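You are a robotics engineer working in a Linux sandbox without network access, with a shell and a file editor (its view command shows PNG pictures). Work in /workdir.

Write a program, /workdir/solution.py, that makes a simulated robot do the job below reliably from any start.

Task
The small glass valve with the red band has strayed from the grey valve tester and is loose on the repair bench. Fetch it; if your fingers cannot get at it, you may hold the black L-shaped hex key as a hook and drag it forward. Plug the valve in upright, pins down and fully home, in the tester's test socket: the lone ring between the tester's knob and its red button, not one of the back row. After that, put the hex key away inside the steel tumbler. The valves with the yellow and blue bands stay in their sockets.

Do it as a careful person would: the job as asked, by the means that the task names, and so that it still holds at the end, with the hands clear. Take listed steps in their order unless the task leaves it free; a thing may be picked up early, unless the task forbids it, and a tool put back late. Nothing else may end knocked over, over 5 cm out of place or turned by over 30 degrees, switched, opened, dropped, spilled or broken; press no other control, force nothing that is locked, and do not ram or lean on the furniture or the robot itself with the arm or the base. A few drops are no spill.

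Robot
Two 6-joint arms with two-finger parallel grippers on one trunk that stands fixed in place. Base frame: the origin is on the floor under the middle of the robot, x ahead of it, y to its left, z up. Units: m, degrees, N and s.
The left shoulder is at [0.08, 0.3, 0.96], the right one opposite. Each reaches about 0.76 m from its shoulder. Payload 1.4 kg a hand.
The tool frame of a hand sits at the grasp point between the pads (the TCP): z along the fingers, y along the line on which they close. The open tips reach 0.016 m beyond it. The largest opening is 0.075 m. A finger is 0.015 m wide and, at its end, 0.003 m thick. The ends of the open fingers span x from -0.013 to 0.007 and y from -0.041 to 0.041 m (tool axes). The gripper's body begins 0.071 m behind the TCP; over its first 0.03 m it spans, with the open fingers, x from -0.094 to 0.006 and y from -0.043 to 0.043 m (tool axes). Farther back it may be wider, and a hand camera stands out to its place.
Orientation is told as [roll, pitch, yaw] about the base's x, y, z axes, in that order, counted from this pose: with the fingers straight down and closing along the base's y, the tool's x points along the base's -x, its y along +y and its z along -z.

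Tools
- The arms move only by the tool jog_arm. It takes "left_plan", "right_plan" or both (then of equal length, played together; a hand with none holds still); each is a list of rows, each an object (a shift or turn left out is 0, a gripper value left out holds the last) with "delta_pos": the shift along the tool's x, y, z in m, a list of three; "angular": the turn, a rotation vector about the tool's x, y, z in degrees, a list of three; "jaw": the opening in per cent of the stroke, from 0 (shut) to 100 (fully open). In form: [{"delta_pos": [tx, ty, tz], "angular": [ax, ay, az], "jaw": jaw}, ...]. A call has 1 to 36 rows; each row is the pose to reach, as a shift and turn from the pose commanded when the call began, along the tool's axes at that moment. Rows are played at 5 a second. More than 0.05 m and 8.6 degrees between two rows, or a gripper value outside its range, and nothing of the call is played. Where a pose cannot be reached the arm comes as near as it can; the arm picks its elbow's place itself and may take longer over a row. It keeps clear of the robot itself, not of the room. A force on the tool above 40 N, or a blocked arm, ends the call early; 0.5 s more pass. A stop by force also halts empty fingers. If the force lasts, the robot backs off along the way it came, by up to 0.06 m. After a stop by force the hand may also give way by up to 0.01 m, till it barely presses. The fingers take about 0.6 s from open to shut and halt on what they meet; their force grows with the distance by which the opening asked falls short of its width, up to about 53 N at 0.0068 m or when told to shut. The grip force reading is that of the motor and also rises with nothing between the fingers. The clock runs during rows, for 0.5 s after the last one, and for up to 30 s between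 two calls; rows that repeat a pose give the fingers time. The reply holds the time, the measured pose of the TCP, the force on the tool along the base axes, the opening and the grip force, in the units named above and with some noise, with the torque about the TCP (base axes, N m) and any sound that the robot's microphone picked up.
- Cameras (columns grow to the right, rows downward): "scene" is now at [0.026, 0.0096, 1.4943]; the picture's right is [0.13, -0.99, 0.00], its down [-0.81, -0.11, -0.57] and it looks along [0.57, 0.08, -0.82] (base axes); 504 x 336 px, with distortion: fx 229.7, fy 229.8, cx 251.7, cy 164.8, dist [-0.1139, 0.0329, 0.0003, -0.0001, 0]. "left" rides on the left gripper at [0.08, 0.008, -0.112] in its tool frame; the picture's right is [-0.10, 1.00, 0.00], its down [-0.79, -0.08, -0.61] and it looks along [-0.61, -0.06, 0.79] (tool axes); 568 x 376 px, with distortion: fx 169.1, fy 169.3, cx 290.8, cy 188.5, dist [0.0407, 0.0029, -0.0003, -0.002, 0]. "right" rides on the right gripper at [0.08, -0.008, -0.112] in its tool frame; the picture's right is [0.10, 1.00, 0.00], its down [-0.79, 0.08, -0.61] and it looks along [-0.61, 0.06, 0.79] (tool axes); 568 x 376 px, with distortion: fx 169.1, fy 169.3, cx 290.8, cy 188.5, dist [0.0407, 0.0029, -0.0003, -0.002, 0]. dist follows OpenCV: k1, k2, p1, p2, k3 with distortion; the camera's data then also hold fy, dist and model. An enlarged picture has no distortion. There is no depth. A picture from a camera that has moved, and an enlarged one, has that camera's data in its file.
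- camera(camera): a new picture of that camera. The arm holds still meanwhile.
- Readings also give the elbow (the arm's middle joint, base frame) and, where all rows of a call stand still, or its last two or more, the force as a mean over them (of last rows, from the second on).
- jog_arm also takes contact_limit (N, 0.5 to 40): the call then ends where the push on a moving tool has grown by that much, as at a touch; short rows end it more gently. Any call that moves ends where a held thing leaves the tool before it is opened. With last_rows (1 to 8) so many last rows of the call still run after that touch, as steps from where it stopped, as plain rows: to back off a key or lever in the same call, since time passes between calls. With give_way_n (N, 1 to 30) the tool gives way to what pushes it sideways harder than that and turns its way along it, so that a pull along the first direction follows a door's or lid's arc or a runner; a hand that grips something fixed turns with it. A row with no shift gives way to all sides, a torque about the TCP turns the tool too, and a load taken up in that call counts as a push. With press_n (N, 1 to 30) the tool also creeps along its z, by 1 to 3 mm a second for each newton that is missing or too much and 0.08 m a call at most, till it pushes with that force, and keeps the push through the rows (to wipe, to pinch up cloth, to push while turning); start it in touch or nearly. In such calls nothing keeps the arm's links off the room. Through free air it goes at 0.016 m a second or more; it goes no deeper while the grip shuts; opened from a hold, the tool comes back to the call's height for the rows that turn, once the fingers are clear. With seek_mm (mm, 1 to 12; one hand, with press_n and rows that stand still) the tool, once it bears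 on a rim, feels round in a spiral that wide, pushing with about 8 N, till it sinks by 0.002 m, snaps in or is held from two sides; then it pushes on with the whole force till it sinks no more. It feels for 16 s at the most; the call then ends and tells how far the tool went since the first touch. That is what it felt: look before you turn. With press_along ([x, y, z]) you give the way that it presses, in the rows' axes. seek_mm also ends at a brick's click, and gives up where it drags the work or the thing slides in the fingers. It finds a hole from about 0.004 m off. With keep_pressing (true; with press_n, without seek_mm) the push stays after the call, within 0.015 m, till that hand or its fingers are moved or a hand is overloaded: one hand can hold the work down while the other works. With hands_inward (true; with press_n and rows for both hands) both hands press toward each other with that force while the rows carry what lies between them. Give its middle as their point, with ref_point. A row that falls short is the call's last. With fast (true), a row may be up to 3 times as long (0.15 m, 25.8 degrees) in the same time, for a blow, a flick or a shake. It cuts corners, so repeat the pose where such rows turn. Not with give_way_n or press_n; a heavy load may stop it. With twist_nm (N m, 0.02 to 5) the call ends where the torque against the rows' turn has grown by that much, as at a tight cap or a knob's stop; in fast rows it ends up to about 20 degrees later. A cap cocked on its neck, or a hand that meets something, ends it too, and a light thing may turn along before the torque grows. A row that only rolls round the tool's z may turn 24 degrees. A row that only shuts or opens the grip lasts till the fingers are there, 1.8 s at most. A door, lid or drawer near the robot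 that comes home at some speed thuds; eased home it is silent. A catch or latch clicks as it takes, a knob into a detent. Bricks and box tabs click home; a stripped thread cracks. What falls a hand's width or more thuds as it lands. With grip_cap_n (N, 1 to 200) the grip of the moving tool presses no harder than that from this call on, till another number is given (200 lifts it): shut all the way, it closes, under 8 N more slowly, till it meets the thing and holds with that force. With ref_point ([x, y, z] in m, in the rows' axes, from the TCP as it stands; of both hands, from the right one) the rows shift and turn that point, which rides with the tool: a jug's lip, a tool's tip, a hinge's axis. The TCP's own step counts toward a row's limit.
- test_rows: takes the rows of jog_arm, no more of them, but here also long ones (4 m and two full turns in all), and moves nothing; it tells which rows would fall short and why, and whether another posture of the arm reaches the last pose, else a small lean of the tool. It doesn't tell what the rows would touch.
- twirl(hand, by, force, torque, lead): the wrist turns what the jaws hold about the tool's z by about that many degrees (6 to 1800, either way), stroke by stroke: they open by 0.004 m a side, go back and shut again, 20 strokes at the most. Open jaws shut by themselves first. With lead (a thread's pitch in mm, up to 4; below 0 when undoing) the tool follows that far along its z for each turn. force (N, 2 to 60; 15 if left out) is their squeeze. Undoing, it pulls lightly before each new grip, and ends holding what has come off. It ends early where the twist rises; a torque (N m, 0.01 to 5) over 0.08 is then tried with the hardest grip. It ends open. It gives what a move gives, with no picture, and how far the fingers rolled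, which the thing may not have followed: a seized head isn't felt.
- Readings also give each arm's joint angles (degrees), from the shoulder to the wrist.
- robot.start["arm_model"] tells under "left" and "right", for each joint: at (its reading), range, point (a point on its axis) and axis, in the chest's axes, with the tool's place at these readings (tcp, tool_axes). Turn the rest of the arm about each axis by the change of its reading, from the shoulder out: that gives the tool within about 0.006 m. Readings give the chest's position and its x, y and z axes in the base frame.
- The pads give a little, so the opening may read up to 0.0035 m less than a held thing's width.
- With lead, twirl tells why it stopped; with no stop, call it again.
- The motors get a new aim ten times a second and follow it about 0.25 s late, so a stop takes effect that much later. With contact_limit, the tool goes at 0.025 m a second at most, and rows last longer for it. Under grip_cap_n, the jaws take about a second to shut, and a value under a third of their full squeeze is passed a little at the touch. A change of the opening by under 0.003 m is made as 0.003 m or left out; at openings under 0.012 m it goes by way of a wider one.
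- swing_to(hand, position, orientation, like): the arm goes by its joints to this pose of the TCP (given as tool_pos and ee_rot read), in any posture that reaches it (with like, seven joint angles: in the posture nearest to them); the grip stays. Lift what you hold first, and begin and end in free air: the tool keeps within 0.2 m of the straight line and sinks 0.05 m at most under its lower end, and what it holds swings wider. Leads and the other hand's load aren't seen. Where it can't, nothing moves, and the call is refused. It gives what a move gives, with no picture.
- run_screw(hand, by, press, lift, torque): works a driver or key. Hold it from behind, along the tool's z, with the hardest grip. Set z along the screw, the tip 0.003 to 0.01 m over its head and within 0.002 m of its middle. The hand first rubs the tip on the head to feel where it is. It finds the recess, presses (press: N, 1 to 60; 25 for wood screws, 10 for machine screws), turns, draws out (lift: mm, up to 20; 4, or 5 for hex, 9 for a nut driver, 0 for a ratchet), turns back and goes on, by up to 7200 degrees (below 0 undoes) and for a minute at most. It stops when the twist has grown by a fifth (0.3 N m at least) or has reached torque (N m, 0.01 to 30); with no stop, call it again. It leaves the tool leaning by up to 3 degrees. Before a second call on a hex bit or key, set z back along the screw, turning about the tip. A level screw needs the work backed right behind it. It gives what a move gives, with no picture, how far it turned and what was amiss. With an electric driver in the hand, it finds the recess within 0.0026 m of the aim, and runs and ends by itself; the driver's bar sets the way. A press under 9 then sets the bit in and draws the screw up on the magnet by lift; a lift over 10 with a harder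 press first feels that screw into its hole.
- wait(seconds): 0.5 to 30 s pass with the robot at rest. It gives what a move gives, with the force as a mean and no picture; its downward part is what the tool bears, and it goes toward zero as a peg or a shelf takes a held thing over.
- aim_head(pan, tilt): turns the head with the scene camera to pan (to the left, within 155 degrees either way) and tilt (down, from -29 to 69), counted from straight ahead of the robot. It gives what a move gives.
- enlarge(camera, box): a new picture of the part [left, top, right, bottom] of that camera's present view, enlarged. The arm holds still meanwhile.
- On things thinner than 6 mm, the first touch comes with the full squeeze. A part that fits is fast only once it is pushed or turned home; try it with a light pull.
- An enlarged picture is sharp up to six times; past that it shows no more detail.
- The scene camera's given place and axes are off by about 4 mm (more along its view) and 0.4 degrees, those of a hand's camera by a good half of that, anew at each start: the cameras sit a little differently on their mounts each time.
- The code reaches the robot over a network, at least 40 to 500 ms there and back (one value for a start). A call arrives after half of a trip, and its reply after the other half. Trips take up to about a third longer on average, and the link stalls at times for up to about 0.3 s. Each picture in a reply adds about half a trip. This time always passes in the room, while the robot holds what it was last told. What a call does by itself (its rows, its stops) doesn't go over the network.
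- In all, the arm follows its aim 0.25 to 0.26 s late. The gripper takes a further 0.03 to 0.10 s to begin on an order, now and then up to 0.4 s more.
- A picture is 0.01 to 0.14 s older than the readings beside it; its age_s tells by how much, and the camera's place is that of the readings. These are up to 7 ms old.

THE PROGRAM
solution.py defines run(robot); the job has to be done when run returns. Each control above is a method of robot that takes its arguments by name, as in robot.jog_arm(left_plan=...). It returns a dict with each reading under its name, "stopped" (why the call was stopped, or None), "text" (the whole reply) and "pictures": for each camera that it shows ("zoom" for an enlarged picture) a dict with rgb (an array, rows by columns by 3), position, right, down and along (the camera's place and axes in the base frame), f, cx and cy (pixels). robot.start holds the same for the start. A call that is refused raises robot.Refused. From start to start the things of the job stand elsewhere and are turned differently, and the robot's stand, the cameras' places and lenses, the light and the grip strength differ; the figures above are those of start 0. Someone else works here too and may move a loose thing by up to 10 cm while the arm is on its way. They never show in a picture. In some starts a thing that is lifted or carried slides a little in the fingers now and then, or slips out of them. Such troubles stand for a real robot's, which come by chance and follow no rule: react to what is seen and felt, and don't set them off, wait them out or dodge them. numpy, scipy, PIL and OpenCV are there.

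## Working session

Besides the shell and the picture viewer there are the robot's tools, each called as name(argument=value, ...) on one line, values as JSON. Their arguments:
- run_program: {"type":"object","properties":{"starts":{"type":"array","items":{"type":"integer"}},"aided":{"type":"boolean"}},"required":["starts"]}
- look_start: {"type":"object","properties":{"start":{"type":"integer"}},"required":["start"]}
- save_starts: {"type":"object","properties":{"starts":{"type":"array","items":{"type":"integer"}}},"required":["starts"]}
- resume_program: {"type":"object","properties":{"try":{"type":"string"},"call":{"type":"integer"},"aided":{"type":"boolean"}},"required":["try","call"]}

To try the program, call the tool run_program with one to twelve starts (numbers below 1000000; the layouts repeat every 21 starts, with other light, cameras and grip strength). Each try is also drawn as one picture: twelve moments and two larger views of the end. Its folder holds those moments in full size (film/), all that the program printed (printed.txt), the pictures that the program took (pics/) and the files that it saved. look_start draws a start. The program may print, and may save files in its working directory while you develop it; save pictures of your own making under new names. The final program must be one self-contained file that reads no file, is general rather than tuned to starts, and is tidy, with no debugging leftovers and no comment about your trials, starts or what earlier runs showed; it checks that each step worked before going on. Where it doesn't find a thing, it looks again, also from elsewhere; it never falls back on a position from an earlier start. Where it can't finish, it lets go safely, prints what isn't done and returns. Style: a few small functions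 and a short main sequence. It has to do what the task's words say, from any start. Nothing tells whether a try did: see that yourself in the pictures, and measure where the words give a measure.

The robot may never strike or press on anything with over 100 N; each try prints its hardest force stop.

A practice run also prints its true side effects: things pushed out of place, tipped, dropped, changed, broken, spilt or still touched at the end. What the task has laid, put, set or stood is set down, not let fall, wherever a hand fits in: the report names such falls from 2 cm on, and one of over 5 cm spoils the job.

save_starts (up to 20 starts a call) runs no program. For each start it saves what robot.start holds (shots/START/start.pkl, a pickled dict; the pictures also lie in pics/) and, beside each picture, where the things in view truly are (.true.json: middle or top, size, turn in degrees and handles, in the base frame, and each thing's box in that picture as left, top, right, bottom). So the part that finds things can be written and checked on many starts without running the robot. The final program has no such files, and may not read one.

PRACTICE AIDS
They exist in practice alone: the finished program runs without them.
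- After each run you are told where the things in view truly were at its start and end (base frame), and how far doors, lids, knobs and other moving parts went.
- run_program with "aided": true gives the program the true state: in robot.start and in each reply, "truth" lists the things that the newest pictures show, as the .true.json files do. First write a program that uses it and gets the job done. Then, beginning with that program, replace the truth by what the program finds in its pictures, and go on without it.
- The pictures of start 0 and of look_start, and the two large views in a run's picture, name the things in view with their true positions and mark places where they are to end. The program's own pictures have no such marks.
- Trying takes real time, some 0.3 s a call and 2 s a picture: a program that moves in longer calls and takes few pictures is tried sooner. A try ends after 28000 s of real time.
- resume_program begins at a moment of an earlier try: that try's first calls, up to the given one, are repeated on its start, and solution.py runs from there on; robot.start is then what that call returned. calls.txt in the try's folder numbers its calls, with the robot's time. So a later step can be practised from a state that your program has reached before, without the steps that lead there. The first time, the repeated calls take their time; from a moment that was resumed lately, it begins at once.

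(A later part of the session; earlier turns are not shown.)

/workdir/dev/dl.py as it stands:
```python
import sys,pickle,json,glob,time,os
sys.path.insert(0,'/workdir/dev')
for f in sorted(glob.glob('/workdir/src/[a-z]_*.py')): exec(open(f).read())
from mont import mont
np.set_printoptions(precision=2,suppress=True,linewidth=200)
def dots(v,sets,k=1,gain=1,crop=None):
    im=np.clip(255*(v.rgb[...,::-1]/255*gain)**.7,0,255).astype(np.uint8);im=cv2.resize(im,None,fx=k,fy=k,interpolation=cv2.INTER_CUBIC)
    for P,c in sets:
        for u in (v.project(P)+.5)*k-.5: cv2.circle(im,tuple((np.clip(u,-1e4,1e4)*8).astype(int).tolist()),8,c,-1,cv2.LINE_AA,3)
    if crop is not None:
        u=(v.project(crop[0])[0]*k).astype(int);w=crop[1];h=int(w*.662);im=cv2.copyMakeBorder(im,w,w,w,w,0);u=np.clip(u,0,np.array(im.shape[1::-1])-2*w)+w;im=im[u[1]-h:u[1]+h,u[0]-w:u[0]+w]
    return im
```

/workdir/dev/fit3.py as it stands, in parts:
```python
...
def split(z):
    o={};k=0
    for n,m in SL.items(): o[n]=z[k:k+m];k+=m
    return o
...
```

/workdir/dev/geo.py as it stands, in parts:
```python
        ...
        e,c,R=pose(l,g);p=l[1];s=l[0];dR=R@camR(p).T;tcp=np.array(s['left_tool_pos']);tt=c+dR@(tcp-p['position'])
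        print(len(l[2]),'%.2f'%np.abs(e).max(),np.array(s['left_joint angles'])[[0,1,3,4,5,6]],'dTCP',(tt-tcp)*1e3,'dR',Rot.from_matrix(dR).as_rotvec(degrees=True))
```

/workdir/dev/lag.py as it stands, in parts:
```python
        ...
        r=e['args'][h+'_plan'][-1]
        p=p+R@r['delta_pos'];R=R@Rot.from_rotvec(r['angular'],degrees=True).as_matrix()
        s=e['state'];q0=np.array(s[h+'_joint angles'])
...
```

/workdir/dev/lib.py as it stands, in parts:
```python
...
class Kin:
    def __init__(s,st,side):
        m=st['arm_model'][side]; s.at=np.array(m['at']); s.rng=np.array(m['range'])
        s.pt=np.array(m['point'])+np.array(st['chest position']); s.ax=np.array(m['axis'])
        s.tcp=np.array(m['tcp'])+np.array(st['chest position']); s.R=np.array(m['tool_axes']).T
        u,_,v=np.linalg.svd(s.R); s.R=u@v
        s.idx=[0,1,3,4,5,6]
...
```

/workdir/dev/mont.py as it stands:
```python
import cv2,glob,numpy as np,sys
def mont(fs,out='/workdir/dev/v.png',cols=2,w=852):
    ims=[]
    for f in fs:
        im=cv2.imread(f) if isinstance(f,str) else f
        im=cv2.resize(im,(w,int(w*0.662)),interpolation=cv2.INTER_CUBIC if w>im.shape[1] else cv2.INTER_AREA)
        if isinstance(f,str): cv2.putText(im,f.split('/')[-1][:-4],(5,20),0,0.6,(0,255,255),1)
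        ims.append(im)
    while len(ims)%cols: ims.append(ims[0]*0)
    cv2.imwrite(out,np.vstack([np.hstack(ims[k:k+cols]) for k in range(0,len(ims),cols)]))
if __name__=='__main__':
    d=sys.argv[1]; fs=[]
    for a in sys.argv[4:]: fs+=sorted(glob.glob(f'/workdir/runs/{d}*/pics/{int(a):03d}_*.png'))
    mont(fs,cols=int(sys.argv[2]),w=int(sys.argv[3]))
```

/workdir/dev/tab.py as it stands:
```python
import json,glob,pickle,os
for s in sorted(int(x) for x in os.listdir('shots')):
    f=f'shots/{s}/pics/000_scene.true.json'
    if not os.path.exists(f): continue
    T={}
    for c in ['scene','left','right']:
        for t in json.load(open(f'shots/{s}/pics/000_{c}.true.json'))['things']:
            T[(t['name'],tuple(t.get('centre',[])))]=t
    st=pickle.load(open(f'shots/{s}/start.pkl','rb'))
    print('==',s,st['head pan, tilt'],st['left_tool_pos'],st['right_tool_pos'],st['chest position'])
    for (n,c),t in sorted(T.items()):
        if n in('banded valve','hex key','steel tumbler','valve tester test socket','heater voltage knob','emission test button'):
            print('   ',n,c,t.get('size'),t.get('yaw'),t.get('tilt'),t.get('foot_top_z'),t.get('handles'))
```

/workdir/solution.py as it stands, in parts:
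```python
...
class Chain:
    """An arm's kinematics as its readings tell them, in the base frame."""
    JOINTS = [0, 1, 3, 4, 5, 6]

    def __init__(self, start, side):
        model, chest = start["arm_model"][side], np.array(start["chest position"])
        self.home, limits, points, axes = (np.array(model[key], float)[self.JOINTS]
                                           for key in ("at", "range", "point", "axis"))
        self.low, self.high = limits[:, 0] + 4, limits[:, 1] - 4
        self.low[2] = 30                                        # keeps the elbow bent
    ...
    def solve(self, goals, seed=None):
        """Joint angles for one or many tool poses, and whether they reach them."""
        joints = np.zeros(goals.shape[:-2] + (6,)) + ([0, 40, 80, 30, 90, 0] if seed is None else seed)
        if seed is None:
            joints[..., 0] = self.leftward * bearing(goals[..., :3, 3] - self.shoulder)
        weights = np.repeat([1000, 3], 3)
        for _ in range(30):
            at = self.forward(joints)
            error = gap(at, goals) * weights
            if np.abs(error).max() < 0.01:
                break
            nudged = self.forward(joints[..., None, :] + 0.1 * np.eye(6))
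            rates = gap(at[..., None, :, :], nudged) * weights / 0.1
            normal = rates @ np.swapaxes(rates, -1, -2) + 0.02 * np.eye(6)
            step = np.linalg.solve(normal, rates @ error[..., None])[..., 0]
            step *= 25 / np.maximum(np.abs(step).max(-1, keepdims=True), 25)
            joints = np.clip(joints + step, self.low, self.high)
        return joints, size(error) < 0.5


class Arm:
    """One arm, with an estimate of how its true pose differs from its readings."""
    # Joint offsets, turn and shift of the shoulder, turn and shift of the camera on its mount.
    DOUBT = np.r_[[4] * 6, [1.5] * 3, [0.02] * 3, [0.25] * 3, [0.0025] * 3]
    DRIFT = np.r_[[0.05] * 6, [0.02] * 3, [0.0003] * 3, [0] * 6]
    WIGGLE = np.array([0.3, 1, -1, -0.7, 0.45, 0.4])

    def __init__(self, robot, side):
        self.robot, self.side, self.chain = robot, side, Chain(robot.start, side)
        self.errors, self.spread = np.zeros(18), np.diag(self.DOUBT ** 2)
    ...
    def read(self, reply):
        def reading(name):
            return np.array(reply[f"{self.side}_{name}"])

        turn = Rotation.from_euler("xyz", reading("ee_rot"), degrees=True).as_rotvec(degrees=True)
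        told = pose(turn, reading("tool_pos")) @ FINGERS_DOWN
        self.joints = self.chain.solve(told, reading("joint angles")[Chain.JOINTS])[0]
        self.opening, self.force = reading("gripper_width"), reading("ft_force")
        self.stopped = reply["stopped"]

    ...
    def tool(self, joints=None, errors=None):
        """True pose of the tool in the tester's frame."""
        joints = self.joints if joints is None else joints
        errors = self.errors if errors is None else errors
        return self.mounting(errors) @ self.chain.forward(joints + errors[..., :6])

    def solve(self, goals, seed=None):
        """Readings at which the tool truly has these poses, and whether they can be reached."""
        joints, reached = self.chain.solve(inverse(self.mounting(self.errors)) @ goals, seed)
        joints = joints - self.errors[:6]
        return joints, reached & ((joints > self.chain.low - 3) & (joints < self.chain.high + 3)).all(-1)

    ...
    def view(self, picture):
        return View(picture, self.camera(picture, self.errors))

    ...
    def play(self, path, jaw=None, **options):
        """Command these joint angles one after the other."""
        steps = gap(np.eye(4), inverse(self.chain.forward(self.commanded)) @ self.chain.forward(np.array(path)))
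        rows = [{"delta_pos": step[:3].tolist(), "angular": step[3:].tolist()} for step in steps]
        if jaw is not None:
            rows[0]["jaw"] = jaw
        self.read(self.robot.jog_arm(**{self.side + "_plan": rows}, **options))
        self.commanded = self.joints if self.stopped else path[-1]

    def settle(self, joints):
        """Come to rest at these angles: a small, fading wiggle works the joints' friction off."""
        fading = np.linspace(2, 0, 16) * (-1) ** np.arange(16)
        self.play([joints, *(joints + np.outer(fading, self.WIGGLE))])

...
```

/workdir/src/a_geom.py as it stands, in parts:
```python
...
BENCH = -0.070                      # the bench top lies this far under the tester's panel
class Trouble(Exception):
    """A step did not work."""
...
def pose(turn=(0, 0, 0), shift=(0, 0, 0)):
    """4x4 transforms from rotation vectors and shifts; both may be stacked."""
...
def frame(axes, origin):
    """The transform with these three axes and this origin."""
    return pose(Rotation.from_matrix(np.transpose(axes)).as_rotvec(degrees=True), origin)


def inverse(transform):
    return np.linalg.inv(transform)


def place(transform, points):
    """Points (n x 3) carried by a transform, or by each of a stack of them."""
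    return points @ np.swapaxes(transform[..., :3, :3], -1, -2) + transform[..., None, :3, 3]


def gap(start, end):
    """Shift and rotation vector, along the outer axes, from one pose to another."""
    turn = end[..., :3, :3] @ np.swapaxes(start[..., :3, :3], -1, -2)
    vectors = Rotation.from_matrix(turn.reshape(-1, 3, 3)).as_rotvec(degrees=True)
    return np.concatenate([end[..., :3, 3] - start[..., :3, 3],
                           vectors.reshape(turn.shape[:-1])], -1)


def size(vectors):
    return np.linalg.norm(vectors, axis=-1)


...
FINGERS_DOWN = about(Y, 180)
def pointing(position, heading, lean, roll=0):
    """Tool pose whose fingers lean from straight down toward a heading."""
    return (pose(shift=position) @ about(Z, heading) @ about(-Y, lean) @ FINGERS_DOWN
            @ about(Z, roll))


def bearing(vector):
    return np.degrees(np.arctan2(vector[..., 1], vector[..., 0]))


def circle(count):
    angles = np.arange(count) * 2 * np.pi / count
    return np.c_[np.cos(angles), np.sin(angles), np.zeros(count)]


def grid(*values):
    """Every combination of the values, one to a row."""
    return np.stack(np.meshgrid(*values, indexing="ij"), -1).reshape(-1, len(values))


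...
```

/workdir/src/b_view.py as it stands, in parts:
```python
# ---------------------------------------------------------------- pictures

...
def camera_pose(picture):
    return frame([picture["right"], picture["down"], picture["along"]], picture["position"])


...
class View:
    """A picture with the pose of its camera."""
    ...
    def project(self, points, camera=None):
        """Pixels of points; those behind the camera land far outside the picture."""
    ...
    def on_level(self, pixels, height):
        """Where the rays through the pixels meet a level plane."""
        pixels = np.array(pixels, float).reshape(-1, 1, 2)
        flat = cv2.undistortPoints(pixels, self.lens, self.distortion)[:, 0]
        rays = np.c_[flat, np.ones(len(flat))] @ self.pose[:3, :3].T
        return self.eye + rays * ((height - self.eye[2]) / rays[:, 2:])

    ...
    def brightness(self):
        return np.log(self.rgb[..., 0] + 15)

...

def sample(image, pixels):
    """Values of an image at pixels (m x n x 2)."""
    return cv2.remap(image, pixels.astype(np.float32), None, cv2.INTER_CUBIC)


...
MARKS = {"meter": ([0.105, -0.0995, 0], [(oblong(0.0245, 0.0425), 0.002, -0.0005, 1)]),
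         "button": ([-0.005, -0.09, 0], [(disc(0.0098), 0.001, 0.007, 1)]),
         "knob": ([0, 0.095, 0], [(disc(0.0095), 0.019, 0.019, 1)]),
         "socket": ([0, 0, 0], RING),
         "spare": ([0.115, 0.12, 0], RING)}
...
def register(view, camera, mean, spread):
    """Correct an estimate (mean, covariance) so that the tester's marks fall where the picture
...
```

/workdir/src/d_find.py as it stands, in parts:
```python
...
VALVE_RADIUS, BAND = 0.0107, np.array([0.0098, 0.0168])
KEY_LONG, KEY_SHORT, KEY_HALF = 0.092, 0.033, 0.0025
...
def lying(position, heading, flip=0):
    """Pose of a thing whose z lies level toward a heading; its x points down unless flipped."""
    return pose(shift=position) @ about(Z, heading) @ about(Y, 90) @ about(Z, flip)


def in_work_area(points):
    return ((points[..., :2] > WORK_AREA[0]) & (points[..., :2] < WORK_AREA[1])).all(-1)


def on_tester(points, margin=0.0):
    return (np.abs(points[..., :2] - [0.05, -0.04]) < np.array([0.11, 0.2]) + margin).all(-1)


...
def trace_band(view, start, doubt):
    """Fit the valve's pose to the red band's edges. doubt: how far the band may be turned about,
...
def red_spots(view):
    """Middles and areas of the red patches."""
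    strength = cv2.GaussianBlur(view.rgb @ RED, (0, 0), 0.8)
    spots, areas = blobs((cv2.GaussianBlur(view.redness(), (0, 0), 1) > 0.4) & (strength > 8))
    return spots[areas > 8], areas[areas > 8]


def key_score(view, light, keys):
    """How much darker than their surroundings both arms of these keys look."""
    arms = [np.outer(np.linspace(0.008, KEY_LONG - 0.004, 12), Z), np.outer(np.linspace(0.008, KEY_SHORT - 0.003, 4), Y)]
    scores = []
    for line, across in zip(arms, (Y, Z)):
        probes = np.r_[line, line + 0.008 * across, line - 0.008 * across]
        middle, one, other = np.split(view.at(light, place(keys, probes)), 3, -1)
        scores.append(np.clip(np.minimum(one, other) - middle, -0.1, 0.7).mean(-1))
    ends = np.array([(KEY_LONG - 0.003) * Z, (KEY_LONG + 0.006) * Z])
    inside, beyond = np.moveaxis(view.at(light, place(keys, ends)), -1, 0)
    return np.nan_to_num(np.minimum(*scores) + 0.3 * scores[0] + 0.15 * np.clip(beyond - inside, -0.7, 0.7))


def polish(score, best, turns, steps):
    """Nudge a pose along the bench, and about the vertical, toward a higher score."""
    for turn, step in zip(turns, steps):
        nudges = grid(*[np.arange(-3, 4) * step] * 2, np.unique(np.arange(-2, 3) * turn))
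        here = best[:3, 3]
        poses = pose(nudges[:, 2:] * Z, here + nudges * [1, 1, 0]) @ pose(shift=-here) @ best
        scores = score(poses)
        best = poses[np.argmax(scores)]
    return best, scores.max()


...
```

```bash
cd /workdir/src; python3 - <<'E'
s=open('d_find.py').read()
a=s.index('def key_score');b=s.index('def polish')
s=s[:a]+'''def key_score(view, light, keys):
    """How much darker than the bench beside and beyond it every stretch of these keys looks."""
    line = np.r_[np.outer(np.linspace(0.012, KEY_LONG - 0.004, 9), Z),
                 np.outer(np.linspace(0.012, KEY_SHORT - 0.004, 3), Y)]
    beside = 0.0075 * np.repeat([Y, Z], [9, 3], axis=0)
    beyond = np.array([(KEY_LONG + 0.006) * Z, (KEY_SHORT + 0.006) * Y, -0.008 * Z, -0.008 * Y])
    values = view.at(light, place(keys, np.r_[line, line + beside, line - beside, beyond]))
    middle, one, other, ends = np.split(values, [12, 24, 36], -1)
    stretches = (np.minimum(one, other) - middle).reshape(-1, 4, 3).mean(-1)
    parts = np.clip(np.c_[stretches, ends - middle[:, [8, 11, 0, 9]]], -0.2, 0.6)
    return np.nan_to_num(parts.min(-1) + parts[:, :4].mean(-1))


'''+s[b:]
s=s.replace('''def key_score(''','''def spot_valve(camera, view):
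    """The valve, standing or lying on the bench or on the tester, by its red band; or None."""
    for pixel, area in zip(*red_spots(view)):
        level = 0 if on_tester(view.on_level(pixel, 0.012)[0]) else BENCH
        spot = view.on_level(pixel, level + 0.013)[0]
        area_there = area * (size(spot - view.eye) / view.lens[0, 0]) ** 2
        if (spot[2] < view.eye[2] and in_work_area(spot) and 2e-5 < area_there < 8e-4
                and size(spot - MARKS["button"][0]) > 0.025):
            valve, share = fit_valve(camera.zoom(spot, 0.15), spot, level)
            if share > 0.7:
                return valve
    return None


def nearest_red(view, point):
    """The pixel in the middle of the band-sized red patch that lies nearest to a point."""
    spots, areas = red_spots(view)
    spots = spots[areas * (size(point - view.eye) / view.lens[0, 0]) ** 2 > 4e-5]
    return spots[np.argmin(size(spots - view.project(point)))] if len(spots) else None


def fit_valve(view, spot, level):
    """Pose of a valve whose band shows near a spot, and the share of the band's edges that fit."""
    pixel = nearest_red(view, spot)
    if pixel is None:
        return None, 0
    away = (spot - view.eye) / size(spot - view.eye)
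    upright = view.on_level(pixel, level + BAND.mean())[0] + 0.008 * away * [1, 1, 0] / size(away[:2])
    flat = view.on_level(pixel, level + 1.6 * VALVE_RADIUS)[0] * [1, 1, 0] + (level + VALVE_RADIUS) * Z
    starts = [(pose(shift=upright), [0.5, 0.5, 0.01, 0.004, 0.004, 0.001])]
    starts += [(lying(flat, heading), [20, 2, 0.01, 0.001, 0.004, 0.004]) for heading in range(0, 180, 30)]
    valve, share = max((trace_band(view, start @ pose(shift=-BAND.mean() * Z), doubt) for start, doubt in starts),
                       key=lambda fit: fit[1])
    if valve[2, 2] > 0.7:
        return pose(shift=valve[:3, 3] * [1, 1, 0] + level * Z), share
    ends = valve @ pose([[0, 0, 0], [180, 0, 0]], [[0, 0, 0], [0, 0, BAND.sum()]])
    probes = grid([0], [-0.017, 0, 0.017], np.linspace(0.032, 0.052, 8))
    one, glass, other = np.split(view.at(view.brightness(), place(ends, probes)), 3, -1)
    return ends[np.argmax(np.nan_to_num(np.minimum(abs(glass - one), abs(glass - other))).sum(-1))], share


def key_score(''')
open('d_find.py','w').write(s)

s=open('b_view.py').read()
s=s.replace('''def sample(''','''class Camera:
    """One of the robot's cameras; locate(picture) tells where it truly was."""

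    def __init__(self, robot, name, locate):
        self.robot, self.name, self.locate = robot, name, locate
        self.whole = None

    def look(self):
        picture = self.robot.camera(camera=self.name)["pictures"][self.name]
        self.whole = View(picture, self.locate(picture))
        return self.whole

    def zoom(self, point, width):
        """A new picture, from where the last look was taken, of about this width round a point."""
        whole = View(self.whole.picture, self.locate(self.whole.picture))
        full = np.array(whole.rgb.shape[1::-1])
        part = width * whole.lens[0, 0] / size(point - whole.eye) / full[0]
        half = full / 2 * np.clip(part, 1 / 6, 0.8)
        middle = np.clip(whole.project(point)[0], half, full - half)
        reply = self.robot.enlarge(camera=self.name, box=np.r_[middle - half, middle + half].tolist())
        return View(reply["pictures"]["zoom"], self.locate(reply["pictures"]["zoom"]))


def sample(''')
open('b_view.py','w').write(s)
E
cat > c_arm.py <<'E'
# ---------------------------------------------------------------- the arms

SHOULDER_DOWN = np.eye(6)[1]        # this joint alone lowers the hand nearly straight


class Chain:
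    """An arm's kinematics as its readings tell them, in the base frame."""
    JOINTS = [0, 1, 3, 4, 5, 6]

    def __init__(self, start, side):
        model, chest = start["arm_model"][side], np.array(start["chest position"])
        self.home, limits, points, axes = (np.array(model[key], float)[self.JOINTS]
                                           for key in ("at", "range", "point", "axis"))
        self.low, self.high = limits.T
        self.points, self.axes = points + chest, axes / size(axes)[:, None]
        self.tool = frame(model["tool_axes"], model["tcp"] + chest)
        self.twists = np.zeros((6, 4, 4))
        self.twists[:, :3, :3] = np.cross(np.eye(3), self.axes[:, None])
        self.twists[:, :3, 3] = np.cross(self.points, self.axes)
        self.leftward = np.sign(axes[0, 2])

    def links(self, joints):
        """How each link is displaced from where it was at the start."""
        angles = np.radians(joints - self.home)[..., None, None]
        links = np.eye(4) + np.sin(angles) * self.twists + (1 - np.cos(angles)) * (self.twists @ self.twists)
        for joint in range(1, 6):
            links[..., joint, :, :] = links[..., joint - 1, :, :] @ links[..., joint, :, :]
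        return links

    def forward(self, joints):
        return self.links(joints)[..., 5, :, :] @ self.tool

    def solve(self, goals, seed=None):
        """Joint angles for one or many tool poses, and whether they reach them."""
        joints = np.zeros(goals.shape[:-2] + (6,)) + ([0, 40, 80, 30, 90, 0] if seed is None else seed)
        if seed is None:
            joints[..., 0] = self.leftward * bearing(goals[..., :3, 3] - self.points[0])
        for _ in range(25):
            links = self.links(joints)
            at = links[..., 5, :, :] @ self.tool
            error = gap(at, goals) * np.repeat([1000, 3], 3)
            if np.abs(error).max(initial=0) < 0.01:
                break
            axes = (links[..., :3, :3] @ self.axes[..., None])[..., 0]
            levers = at[..., None, :3, 3] - place(links, self.points[:, None])[..., 0, :]
            rates = np.concatenate([np.radians(1000 * np.cross(axes, levers)), 3 * axes], -1)
            normal = rates @ np.swapaxes(rates, -1, -2) + 0.02 * np.eye(6)
            step = np.linalg.solve(normal, rates @ error[..., None])[..., 0]
            step *= 25 / np.maximum(np.abs(step).max(-1, keepdims=True), 25)
            joints = np.clip(joints + step, self.low + [0, 0, 20, 0, 0, 0], self.high)
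        return joints, size(error) < 0.5

    def leeway(self, joints):
        """Degrees to the nearest joint limit; a nearly straight elbow counts as one."""
        return np.minimum(joints - self.low - [0, 0, 25, 0, 0, 0], self.high - joints).min(-1)


class Arm:
    """One arm, with an estimate of how its true pose differs from its readings."""
    # Joint offsets, turn and shift of the shoulder, turn and shift of the camera on its mount.
    DOUBT = np.r_[[4] * 6, [1.5] * 3, [0.02] * 3, [0.25] * 3, [0.0025] * 3]
    DRIFT = np.r_[[0.05] * 6, [0.02] * 3, [0.0003] * 3, [0] * 6]
    WIGGLE = np.outer(np.linspace(2, 0, 16) * (-1) ** np.arange(16), [0.3, 1, -1, -0.7, 0.45, 0.4])

    def __init__(self, robot, side):
        self.robot, self.side, self.chain = robot, side, Chain(robot.start, side)
        self.errors, self.spread = np.zeros(18), np.diag(self.DOUBT ** 2)
        self.base, self.calibrated, self.sounds = np.eye(4), False, ""
        self.camera = Camera(robot, side, lambda picture: self.camera_at(picture, self.errors))
        self.mount = inverse(self.chain.tool) @ camera_pose(robot.start["pictures"][side])
        self.load = np.zeros((0, 3))                # points of what it holds, in the tool's frame
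        self.read(robot.start)
        self.commanded = self.joints

    def read(self, reply):
        def reading(name):
            return np.array(reply[f"{self.side}_{name}"])

        turn = Rotation.from_euler("xyz", reading("ee_rot"), degrees=True).as_rotvec(degrees=True)
        told = pose(turn, reading("tool_pos")) @ FINGERS_DOWN
        self.joints = self.chain.solve(told, reading("joint angles")[Chain.JOINTS])[0]
        self.opening, self.stopped = float(reading("gripper_width")), reply["stopped"]
        self.sounds += f" {reply.get('heard', '')}"

    def mounting(self, errors):
        shoulder = self.chain.points[0]
        return self.base @ pose(errors[..., 6:9], shoulder + errors[..., 9:12]) @ pose(shift=-shoulder)

    def shoulder(self):
        return place(self.base, self.chain.points[:1])[0]

    def tool(self, joints=None, errors=None):
        """True pose of the tool in the tester's frame."""
        joints = self.joints if joints is None else joints
        errors = self.errors if errors is None else errors
        return self.mounting(errors) @ self.chain.forward(joints + errors[..., :6])

    def solve(self, goals, seed=None):
        """Readings at which the tool truly has these poses, and whether they can be reached."""
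        joints, reached = self.chain.solve(inverse(self.mounting(self.errors)) @ goals, seed)
        joints = joints - self.errors[:6]
        return joints, reached & (self.chain.leeway(joints) > 2)

    def reach(self, goal, seed=None):
        joints, reached = self.solve(goal, seed)
        if not np.all(reached):
            raise Trouble(f"the {self.side} arm does not reach")
        return joints

    def camera_at(self, picture, errors):
        on_hand = inverse(self.chain.forward(self.joints)) @ camera_pose(picture)
        return self.tool(errors=errors) @ on_hand @ pose(errors[..., 12:15], errors[..., 15:])

    def correct(self, view):
        """Refine the estimate by the tester's marks in a fresh view; returns the view, corrected."""
        self.errors, self.spread, self.marks_seen = register(
            view, lambda errors: self.camera_at(view.picture, errors),
            self.errors, self.spread + np.diag(self.DRIFT ** 2))
        return View(view.picture, self.camera.locate(view.picture))

    def look(self):
        return self.correct(self.camera.look())

    def play(self, path, jaw=None, **options):
        """Command these joint angles one after the other."""
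        steps = gap(np.eye(4), inverse(self.chain.forward(self.commanded)) @ self.chain.forward(np.array(path)))
        rows = [{"delta_pos": step[:3].tolist(), "angular": step[3:].tolist()} for step in steps]
        if jaw is not None:
            rows[0]["jaw"] = 100 * jaw / STROKE
        self.read(self.robot.jog_arm(**{self.side + "_plan": rows}, **options))
        self.commanded, stopped = path[-1], self.stopped
        if stopped or "press_n" in options:
            self.swing(self.joints)
        if stopped:
            raise Trouble(f"the {self.side} arm stopped: {stopped}")

    def swing(self, joints):
        goal = self.chain.forward(joints)
        angles = Rotation.from_matrix((goal @ FINGERS_DOWN)[:3, :3]).as_euler("xyz", degrees=True)
        self.read(self.robot.swing_to(hand=self.side, position=goal[:3, 3].tolist(),
                                      orientation=angles.tolist(), like=np.insert(joints, 2, 0).tolist()))
        self.commanded = joints

    def go(self, *stations, pace=0.03):
        """Move straight, joint-wise, through these angles, by about this distance a row."""
        path = [self.commanded]
        for station in stations:
            tools = self.chain.forward(np.linspace(path[-1], station, 9))
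            steps = gap(tools[:-1], tools[1:])
            rows = 8 * max(size(steps[:, :3]).max() / pace, size(steps[:, 3:]).max() / 7)
            path += list(np.linspace(path[-1], station, int(rows + 0.99) + 1)[1:])
        path.append(path[-1])
        for first in range(1, len(path), 30):
            self.play(path[first:first + 30])

    def settle(self, joints):
        """Come to rest at these angles: a small, fading wiggle works the joints' friction off."""
        if np.abs(joints - self.commanded).max() > 1.5:
            self.go(joints, pace=0.012)
        self.play([joints, *(joints + self.WIGGLE)])

    def set_jaws(self, opening):
        self.play([self.commanded] * 4, jaw=opening)

    def press(self, force, **options):
        """Press straight down with this force, then stop pressing."""
        down = inverse(self.tool())[:3, :3] @ -Z
        self.play([self.commanded] * 15, press_n=force, press_along=down.tolist(), **options)


E
sed -i 's/^BENCH = -0.070 .*/&\nSTROKE = 0.075                      # the jaws'"'"' largest opening/' a_geom.py
cat > e_plan.py <<'E'
# ---------------------------------------------------------------- planning

def block(middle, half=(0, 0), radius=0.0, top=0.0, hollow=-1.0):
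    """An upright obstacle: a box with rounded edges, or a tube if it has a hollow radius."""
    return [*middle[:2], *half, radius, top, hollow]


TESTER = [block((0, 0), (9, 9), top=BENCH),
          block((0.05, -0.04), (0.11, 0.2)),
          block(MARKS["knob"][0], radius=0.016, top=0.02),
          block((-0.003, -0.145), (0.004, 0.055), 0.012, 0.012),                # buttons and switch
          block((0.115, 0.045), (0, 0.025), 0.013, 0.062)]                      # the other valves
# Only the strip of bench in front of the tester is taken to be bare: low gear may stand beside
# the tester, tall gear farther off.
LOW_GEAR = [block((0.46, 0), (0.5, 9), top=BENCH + 0.048)]
TALL_GEAR = [block((0.7, 0), (0.5, 9), top=0.15), block((0.4, -0.8), (0.48, 0.47), top=0.07),
             block((0.4, -1.02), (0.5, 0.47), top=0.18)]


def clearance(points, blocks):
    """The least distance of a set of points (the last axis but one) from the obstacles."""
    least = np.inf
    for x, y, half_x, half_y, radius, top, hollow in blocks:
        out = np.abs(points[..., :2] - [x, y]) - [half_x, half_y]
        across = size(np.maximum(out, 0)) + np.minimum(out.max(-1), 0)
        beside = np.maximum(across - radius, hollow - across) if hollow > 0 else across - radius
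        least = np.minimum(least, np.maximum(beside, points[..., 2] - top).min(-1, initial=np.inf))
    return least


def finger_points(opening):
    tip = grid([-0.013, 0.007], opening / 2 + np.array([0, 0.003]), [0.016])
    root = grid([-0.085, 0], opening / 2 + np.array([0, 0.03]), [-0.071])
    finger = np.linspace(tip, root, 7)
    return np.concatenate([finger, finger * [1, -1, 1]], 1)


def hand_clearance(arm, tools, opening, blocks):
    """How far the hand and its camera stay from the obstacles; the fingertips are left out."""
    body = grid(np.linspace(-0.094, 0.006, 4), np.linspace(-0.045, 0.045, 4), [-0.071, -0.1])
    wrist = np.vstack([0.035 * circle(6) + [-0.044, 0, z] for z in (-0.14, -0.19)])
    camera = place(arm.mount, grid([-0.014, 0.014], [-0.014, 0.014], [-0.026, 0]))
    stalk = np.linspace(camera.mean(0), [-0.02, 0, -0.14], 5)
    fingers = finger_points(opening)
    bulk = place(tools, np.r_[body, wrist, camera, stalk, fingers[3:].reshape(-1, 3)])
    slim = place(tools, fingers[1:3].reshape(-1, 3))
    return np.minimum(clearance(bulk, blocks + LOW_GEAR + TALL_GEAR), clearance(slim, blocks))


def rate(arm, tools, opening, blocks):
    """Joint angles for tool poses, and a merit for room and ease; -inf for impossible ones."""
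    room = np.minimum(hand_clearance(arm, tools, opening, blocks),
                      hand_clearance(arm, pose(shift=0.04 * Z) @ tools, opening, blocks))
    wrists = place(tools, np.array([[-0.044, 0, -0.167]]))[:, 0]
    likely = (room > 0.002) & (size(wrists - arm.shoulder()) < 0.64)
    joints, merit = np.zeros((len(tools), 6)), np.full(len(tools), -np.inf)
    if likely.any():
        joints[likely], reached = arm.solve(tools[likely])
        ease = -20 / np.maximum(arm.chain.leeway(joints[likely]), 2) - np.abs(joints[likely, 4] - 90) / 60
        merit[likely] = np.where(reached, ease - 0.02 / np.minimum(room[likely], 0.025), -np.inf)
    return joints, merit


@dataclass
class Plan:
    arm: Arm
    grip: np.ndarray                # the tool's pose in the thing's frame
    target: np.ndarray              # the pose that the thing is taken to
    merit: float


def plan_with(arm, thing, at, targets, blocks):
    """The best way for one arm to take a thing from where it is to one of the targets, which
    come as poses and merits."""
    grips, grip_merits = thing.grips(at)
    merits = grip_merits + rate(arm, at @ grips, thing.gape, blocks)[1]
    best = Plan(arm, None, None, -np.inf)
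    for index in np.argsort(-merits)[:80]:
        if merits[index] + targets[1].max() <= best.merit:
            break
        totals = merits[index] + targets[1] + rate(arm, targets[0] @ grips[index], thing.gape, blocks)[1]
        if totals.max() > best.merit:
            best = Plan(arm, grips[index], targets[0][np.argmax(totals)], totals.max())
    return best


def route(arm, goal, blocks):
    """Stations on a way to these joint angles that keeps the hand and its load well clear."""
    lifts = grid(*[np.arange(0, 33, 4)] * 2)
    lifts = lifts[np.argsort(lifts.sum(1), kind="stable")]
    starts, ends = (end - lift[:, None] * SHOULDER_DOWN for end, lift in zip((arm.commanded, goal), lifts.T))
    tools = arm.tool(np.linspace(starts, ends, 16))
    tips = place(tools, np.r_[finger_points(arm.opening)[0], arm.load])
    room = np.minimum(hand_clearance(arm, tools, arm.opening, blocks),
                      clearance(tips, blocks + LOW_GEAR + TALL_GEAR)).min(0)
    room[np.minimum(arm.chain.leeway(starts), arm.chain.leeway(ends)) < 0] = -1
    best = np.argmax(np.minimum(room, 0.03))
    return starts[best], ends[best], goal


def lookouts(arm):
    """Joint angles high over the bench from which the hand's camera looks down at it."""
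    x, y, z, turn, lean, roll = grid([-0.2, -0.12, -0.04, 0.04], np.arange(-0.3, 0.5, 0.09), [0.14, 0.19],
                                     [-25, 0, 25], [0, 22, 44], [-35, 0, 35]).T
    points = np.c_[x, y, z]
    joints, reached = arm.solve(pointing(points, bearing(points - arm.shoulder()) + turn, lean, roll))
    return joints[reached & (arm.chain.leeway(joints) > 8)]


def in_sight(arm, joints, points):
    """Which of the points the hand's camera would see, past its own fingers, from these angles."""
    local = place(inverse(arm.tool(joints) @ arm.mount), points)
    across, down = np.moveaxis(local[..., :2] / np.maximum(local[..., 2:], 1e-6), -1, 0)
    return (np.abs(across) < 1.4) & (-0.95 < down) & (down < np.abs(across) / 3 - 0.15) & (size(local) < 0.45)


def spread_out(features, first, count):
    """Indices of rows that differ most from each other, beginning with the one nearest to first."""
    chosen = [np.argmin(size(features - first))] if len(features) else []
    while len(chosen) < min(count, len(features)):
        chosen.append(np.argmax(size(features[:, None] - features[chosen]).min(1)))
    return chosen


E
cd ..; cat > dev/t6.py <<'E'
exec(open('/workdir/dev/dl.py').read())
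import re
print(open('/workdir/dev/tab.py').read()[:0])
for s in sorted(int(x) for x in os.listdir('/workdir/shots')):
    T={}
    for c in ['scene','left','right']:
        for t in json.load(open(f'/workdir/shots/{s}/pics/000_{c}.true.json'))['things']:
            if t['name']!='banded valve' or t['centre'][2]<.9: T[t['name']]=t
    V=T['banded valve'];yaw=V['yaw'];S=pose(yaw*Z,V['centre'])@pose(shift=[-.074,-.26,.037]);I=inverse(S)
    f=lambda p:(place(I,np.array([p]))[0,:2]*1e3).round()
    k=T.get('hex key');u=T.get('steel tumbler')
    print(s,'key',k and (f(k['centre']),k['yaw']-yaw,f(k['handles'][0])),'tum',u and f(u['centre']),'sh',f([.06,.3,0]),f([.06,-.3,0]))
E
python3 dev/t6.py
```

```text
0 key (array([-117.,  221.]), 118.0, array([-99., 220.])) tum [-102.  -89.] sh [-566.  240.] [-566. -360.]
1 key (array([-96., 156.]), 105.0, array([-79., 151.])) tum [ -99. -128.] sh [-566.  240.] [-566. -360.]
3 key (array([-77., 202.]), -151.0, array([-76., 220.])) tum [-102. -140.] sh [-566.  290.] [-566. -310.]
4 key (array([-115.,  252.]), 78.0, array([-101.,  240.])) tum [ -77. -293.] sh [-422.   60.] [-846. -364.]
5 key (array([-90., 207.]), -42.0, array([-107.,  202.])) tum [-117.  -74.] sh [-566.  240.] [-566. -360.]
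6 key (array([-87., 281.]), -70.0, array([-103.,  285.])) tum [-113. -134.] sh [-422.  109.] [-846. -315.]
7 key (array([-126.,  199.]), 80.0, array([-113.,  187.])) tum [-115. -175.] sh [-566.  240.] [-566. -360.]
8 key (array([-101.,  313.]), -16.0, array([-114.,  301.])) tum [ -92. -296.] sh [-566.  190.] [-566. -410.]
9 key (array([-82., 133.]), -111.0, array([-93., 147.])) tum [ -95. -119.] sh [-566.  240.] [-566. -360.]
10 key (array([-59., 289.]), 84.0, array([-45., 278.])) tum [-111. -301.] sh [-566.  290.] [-566. -310.]
11 key (array([-124.,  215.]), 68.0, array([-114.,  201.])) tum [ -99. -112.] sh [-566.  440.] [-566. -160.]
12 key (array([-115.,  163.]), 63.0, array([-106.,  148.])) tum [-114. -296.] sh [-566.  240.] [-566. -360.]
13 key (array([-107.,  107.]), -64.0, array([-125.,  109.])) tum [-112. -111.] sh [-566.  340.] [-566. -260.]
14 key (array([-67., 344.]), 84.0, array([-53., 333.])) tum [ -96. -143.] sh [-566.  240.] [-566. -360.]
15 key (array([-110.,  208.]), 146.0, array([-94., 215.])) tum [-96. -96.] sh [-566.  290.] [-566. -310.]
16 key (array([-77., 339.]), -119.0, array([-86., 355.])) tum [-96. -49.] sh [-566.  340.] [-566. -260.]
17 key (array([-110.,  293.]), -25.0, array([-125.,  283.])) tum [-100. -142.] sh [-566.  290.] [-566. -310.]
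18 key (array([-52., 225.]), -85.0, array([-68., 233.])) tum [ -94. -244.] sh [-566.  240.] [-566. -360.]
19 key (array([-82., 231.]), 34.0, array([-81., 213.])) tum [-100. -123.] sh [-566.  440.] [-566. -160.]
20 key (array([-104.,  109.]), 42.0, array([-101.,   92.])) tum [-107. -183.] sh [-566.  240.] [-566. -360.]
21 key (array([-117.,  221.]), 118.0, array([-99., 220.])) tum [-102.  -89.] sh [-566.  240.] [-566. -360.]
44 key (array([-103.,  217.]), -116.0, array([-113.,  232.])) tum [ -46. -276.] sh [-371.  160.] [-796. -265.]
```

```bash
cd /workdir && ls -la . src dev runs
```

```text
.:
total 60
drwxr-xr-x  9 agent agent  4096 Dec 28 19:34 .
drwxr-xr-x 22 root  root   4096 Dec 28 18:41 ..
drwxr-xr-x  2 agent agent  4096 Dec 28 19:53 __pycache__
drwxr-xr-x  2 agent agent  4096 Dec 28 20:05 dev
drwxr-xr-x  2 agent agent  4096 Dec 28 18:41 pics
drwxr-xr-x 15 agent agent  4096 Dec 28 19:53 runs
drwxr-xr-x 24 agent agent  4096 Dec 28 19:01 shots
-rw-r--r--  1 agent agent 20067 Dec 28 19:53 solution.py
drwxr-xr-x  2 agent agent  4096 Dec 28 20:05 src
drwxr-xr-x  3 agent agent  4096 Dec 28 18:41 start0

dev:
total 16616
drwxr-xr-x 2 agent agent    4096 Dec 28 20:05 .
drwxr-xr-x 9 agent agent    4096 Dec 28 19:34 ..
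-rw-r--r-- 1 agent agent    5767 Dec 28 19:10 ba.py
-rw-r--r-- 1 agent agent    3682 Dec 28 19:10 ba005.pkl
-rw-r--r-- 1 agent agent    3648 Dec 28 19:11 ba005g.pkl
-rw-r--r-- 1 agent agent   13298 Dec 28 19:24 ba006.pkl
-rw-r--r-- 1 agent agent    4240 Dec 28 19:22 ba2.py
-rwxr-xr-x 1 agent agent     266 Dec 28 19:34 build.sh
-rw-r--r-- 1 agent agent     784 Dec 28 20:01 dl.py
-rw-r--r-- 1 agent agent    1282 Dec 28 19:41 e0.py
-rw-r--r-- 1 agent agent    2023 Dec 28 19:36 e1.py
-rw-r--r-- 1 agent agent    2091 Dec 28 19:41 e2.py
-rw-r--r-- 1 agent agent    2666 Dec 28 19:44 e3.py
-rw-r--r-- 1 agent agent    1417 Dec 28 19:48 e4.py
-rw-r--r-- 1 agent agent    1235 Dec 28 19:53 e5.py
-rw-r--r-- 1 agent agent    3067 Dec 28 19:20 fit2.py
-rw-r--r-- 1 agent agent    1805 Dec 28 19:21 fit3.py
-rw-r--r-- 1 agent agent     862 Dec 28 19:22 fit4.py
-rw-r--r-- 1 agent agent     862 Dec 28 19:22 fit5.py
-rw-r--r-- 1 agent agent     937 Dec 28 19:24 fit6.py
-rw-r--r-- 1 agent agent    2273 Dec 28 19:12 fitm.py
-rw-r--r-- 1 agent agent    2619 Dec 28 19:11 gauge.py
-rw-r--r-- 1 agent agent    1168 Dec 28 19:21 geo.py
-rw-r--r-- 1 agent agent     641 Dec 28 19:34 hook.py
-rw-r--r-- 1 agent agent 2444835 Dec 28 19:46 hover1.pkl
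-rw-r--r-- 1 agent agent     901 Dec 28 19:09 lag.py
-rw-r--r-- 1 agent agent    2703 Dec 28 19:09 lib.py
-rw-r--r-- 1 agent agent    3654 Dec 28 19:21 lm.py
-rw-r--r-- 1 agent agent 2219361 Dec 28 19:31 m0.png
-rw-r--r-- 1 agent agent 2185892 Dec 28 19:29 m1.png
-rw-r--r-- 1 agent agent 2490785 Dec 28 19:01 m2.png
-rw-r--r-- 1 agent agent 2685815 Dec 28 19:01 m3.png
-rw-r--r-- 1 agent agent 2540282 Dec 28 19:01 m4.png
-rw-r--r-- 1 agent agent 1273267 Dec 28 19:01 m5.png
-rw-r--r-- 1 agent agent     730 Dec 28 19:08 mont.py
-rw-r--r-- 1 agent agent    1912 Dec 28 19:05 mot.py
-rw-r--r-- 1 agent agent  304183 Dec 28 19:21 obs006.pkl
-rw-r--r-- 1 agent agent    1687 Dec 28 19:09 ortho.py
-rw-r--r-- 1 agent agent    1453 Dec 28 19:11 ov.py
-rw-r--r-- 1 agent agent     908 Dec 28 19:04 reach.py
-rw-r--r-- 1 agent agent     655 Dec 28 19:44 res.py
-rw-r--r-- 1 agent agent     880 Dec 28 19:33 t2.py
-rw-r--r-- 1 agent agent    1002 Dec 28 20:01 t3.py
-rw-r--r-- 1 agent agent    1186 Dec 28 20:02 t4.py
-rw-r--r-- 1 agent agent     757 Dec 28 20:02 t5.py
-rw-r--r-- 1 agent agent     722 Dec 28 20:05 t6.py
-rw-r--r-- 1 agent agent     701 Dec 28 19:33 t_tester.py
-rw-r--r-- 1 agent agent     779 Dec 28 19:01 tab.py
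-rw-r--r-- 1 agent agent  668518 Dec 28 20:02 v.png

runs:
total 60
drwxr-xr-x 15 agent agent 4096 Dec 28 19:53 .
drwxr-xr-x  9 agent agent 4096 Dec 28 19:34 ..
drwxr-xr-x  3 agent agent 4096 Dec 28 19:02 003_start44
drwxr-xr-x  4 agent agent 4096 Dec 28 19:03 004_start0
drwxr-xr-x  4 agent agent 4096 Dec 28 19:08 005_start0
drwxr-xr-x  4 agent agent 4096 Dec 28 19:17 006_start0
drwxr-xr-x  4 agent agent 4096 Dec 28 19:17 006_start21
drwxr-xr-x  4 agent agent 4096 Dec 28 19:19 006_start42
drwxr-xr-x  4 agent agent 4096 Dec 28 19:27 007_start1
drwxr-xr-x  4 agent agent 4096 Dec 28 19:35 008_start1
drwxr-xr-x  4 agent agent 4096 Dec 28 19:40 009_start1
drwxr-xr-x  4 agent agent 4096 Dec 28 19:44 010_start1
drwxr-xr-x  4 agent agent 4096 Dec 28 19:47 011_start1
drwxr-xr-x  4 agent agent 4096 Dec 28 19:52 012_start1
drwxr-xr-x  4 agent agent 4096 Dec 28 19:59 013_start1

src:
total 56
drwxr-xr-x 2 agent agent 4096 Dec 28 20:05 .
drwxr-xr-x 9 agent agent 4096 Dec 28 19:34 ..
-rw-r--r-- 1 agent agent 3893 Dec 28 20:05 a_geom.py
-rw-r--r-- 1 agent agent 8914 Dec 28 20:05 b_view.py
-rw-r--r-- 1 agent agent 8613 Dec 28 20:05 c_arm.py
-rw-r--r-- 1 agent agent 8569 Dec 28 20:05 d_find.py
-rw-r--r-- 1 agent agent 6322 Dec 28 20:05 e_plan.py
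```

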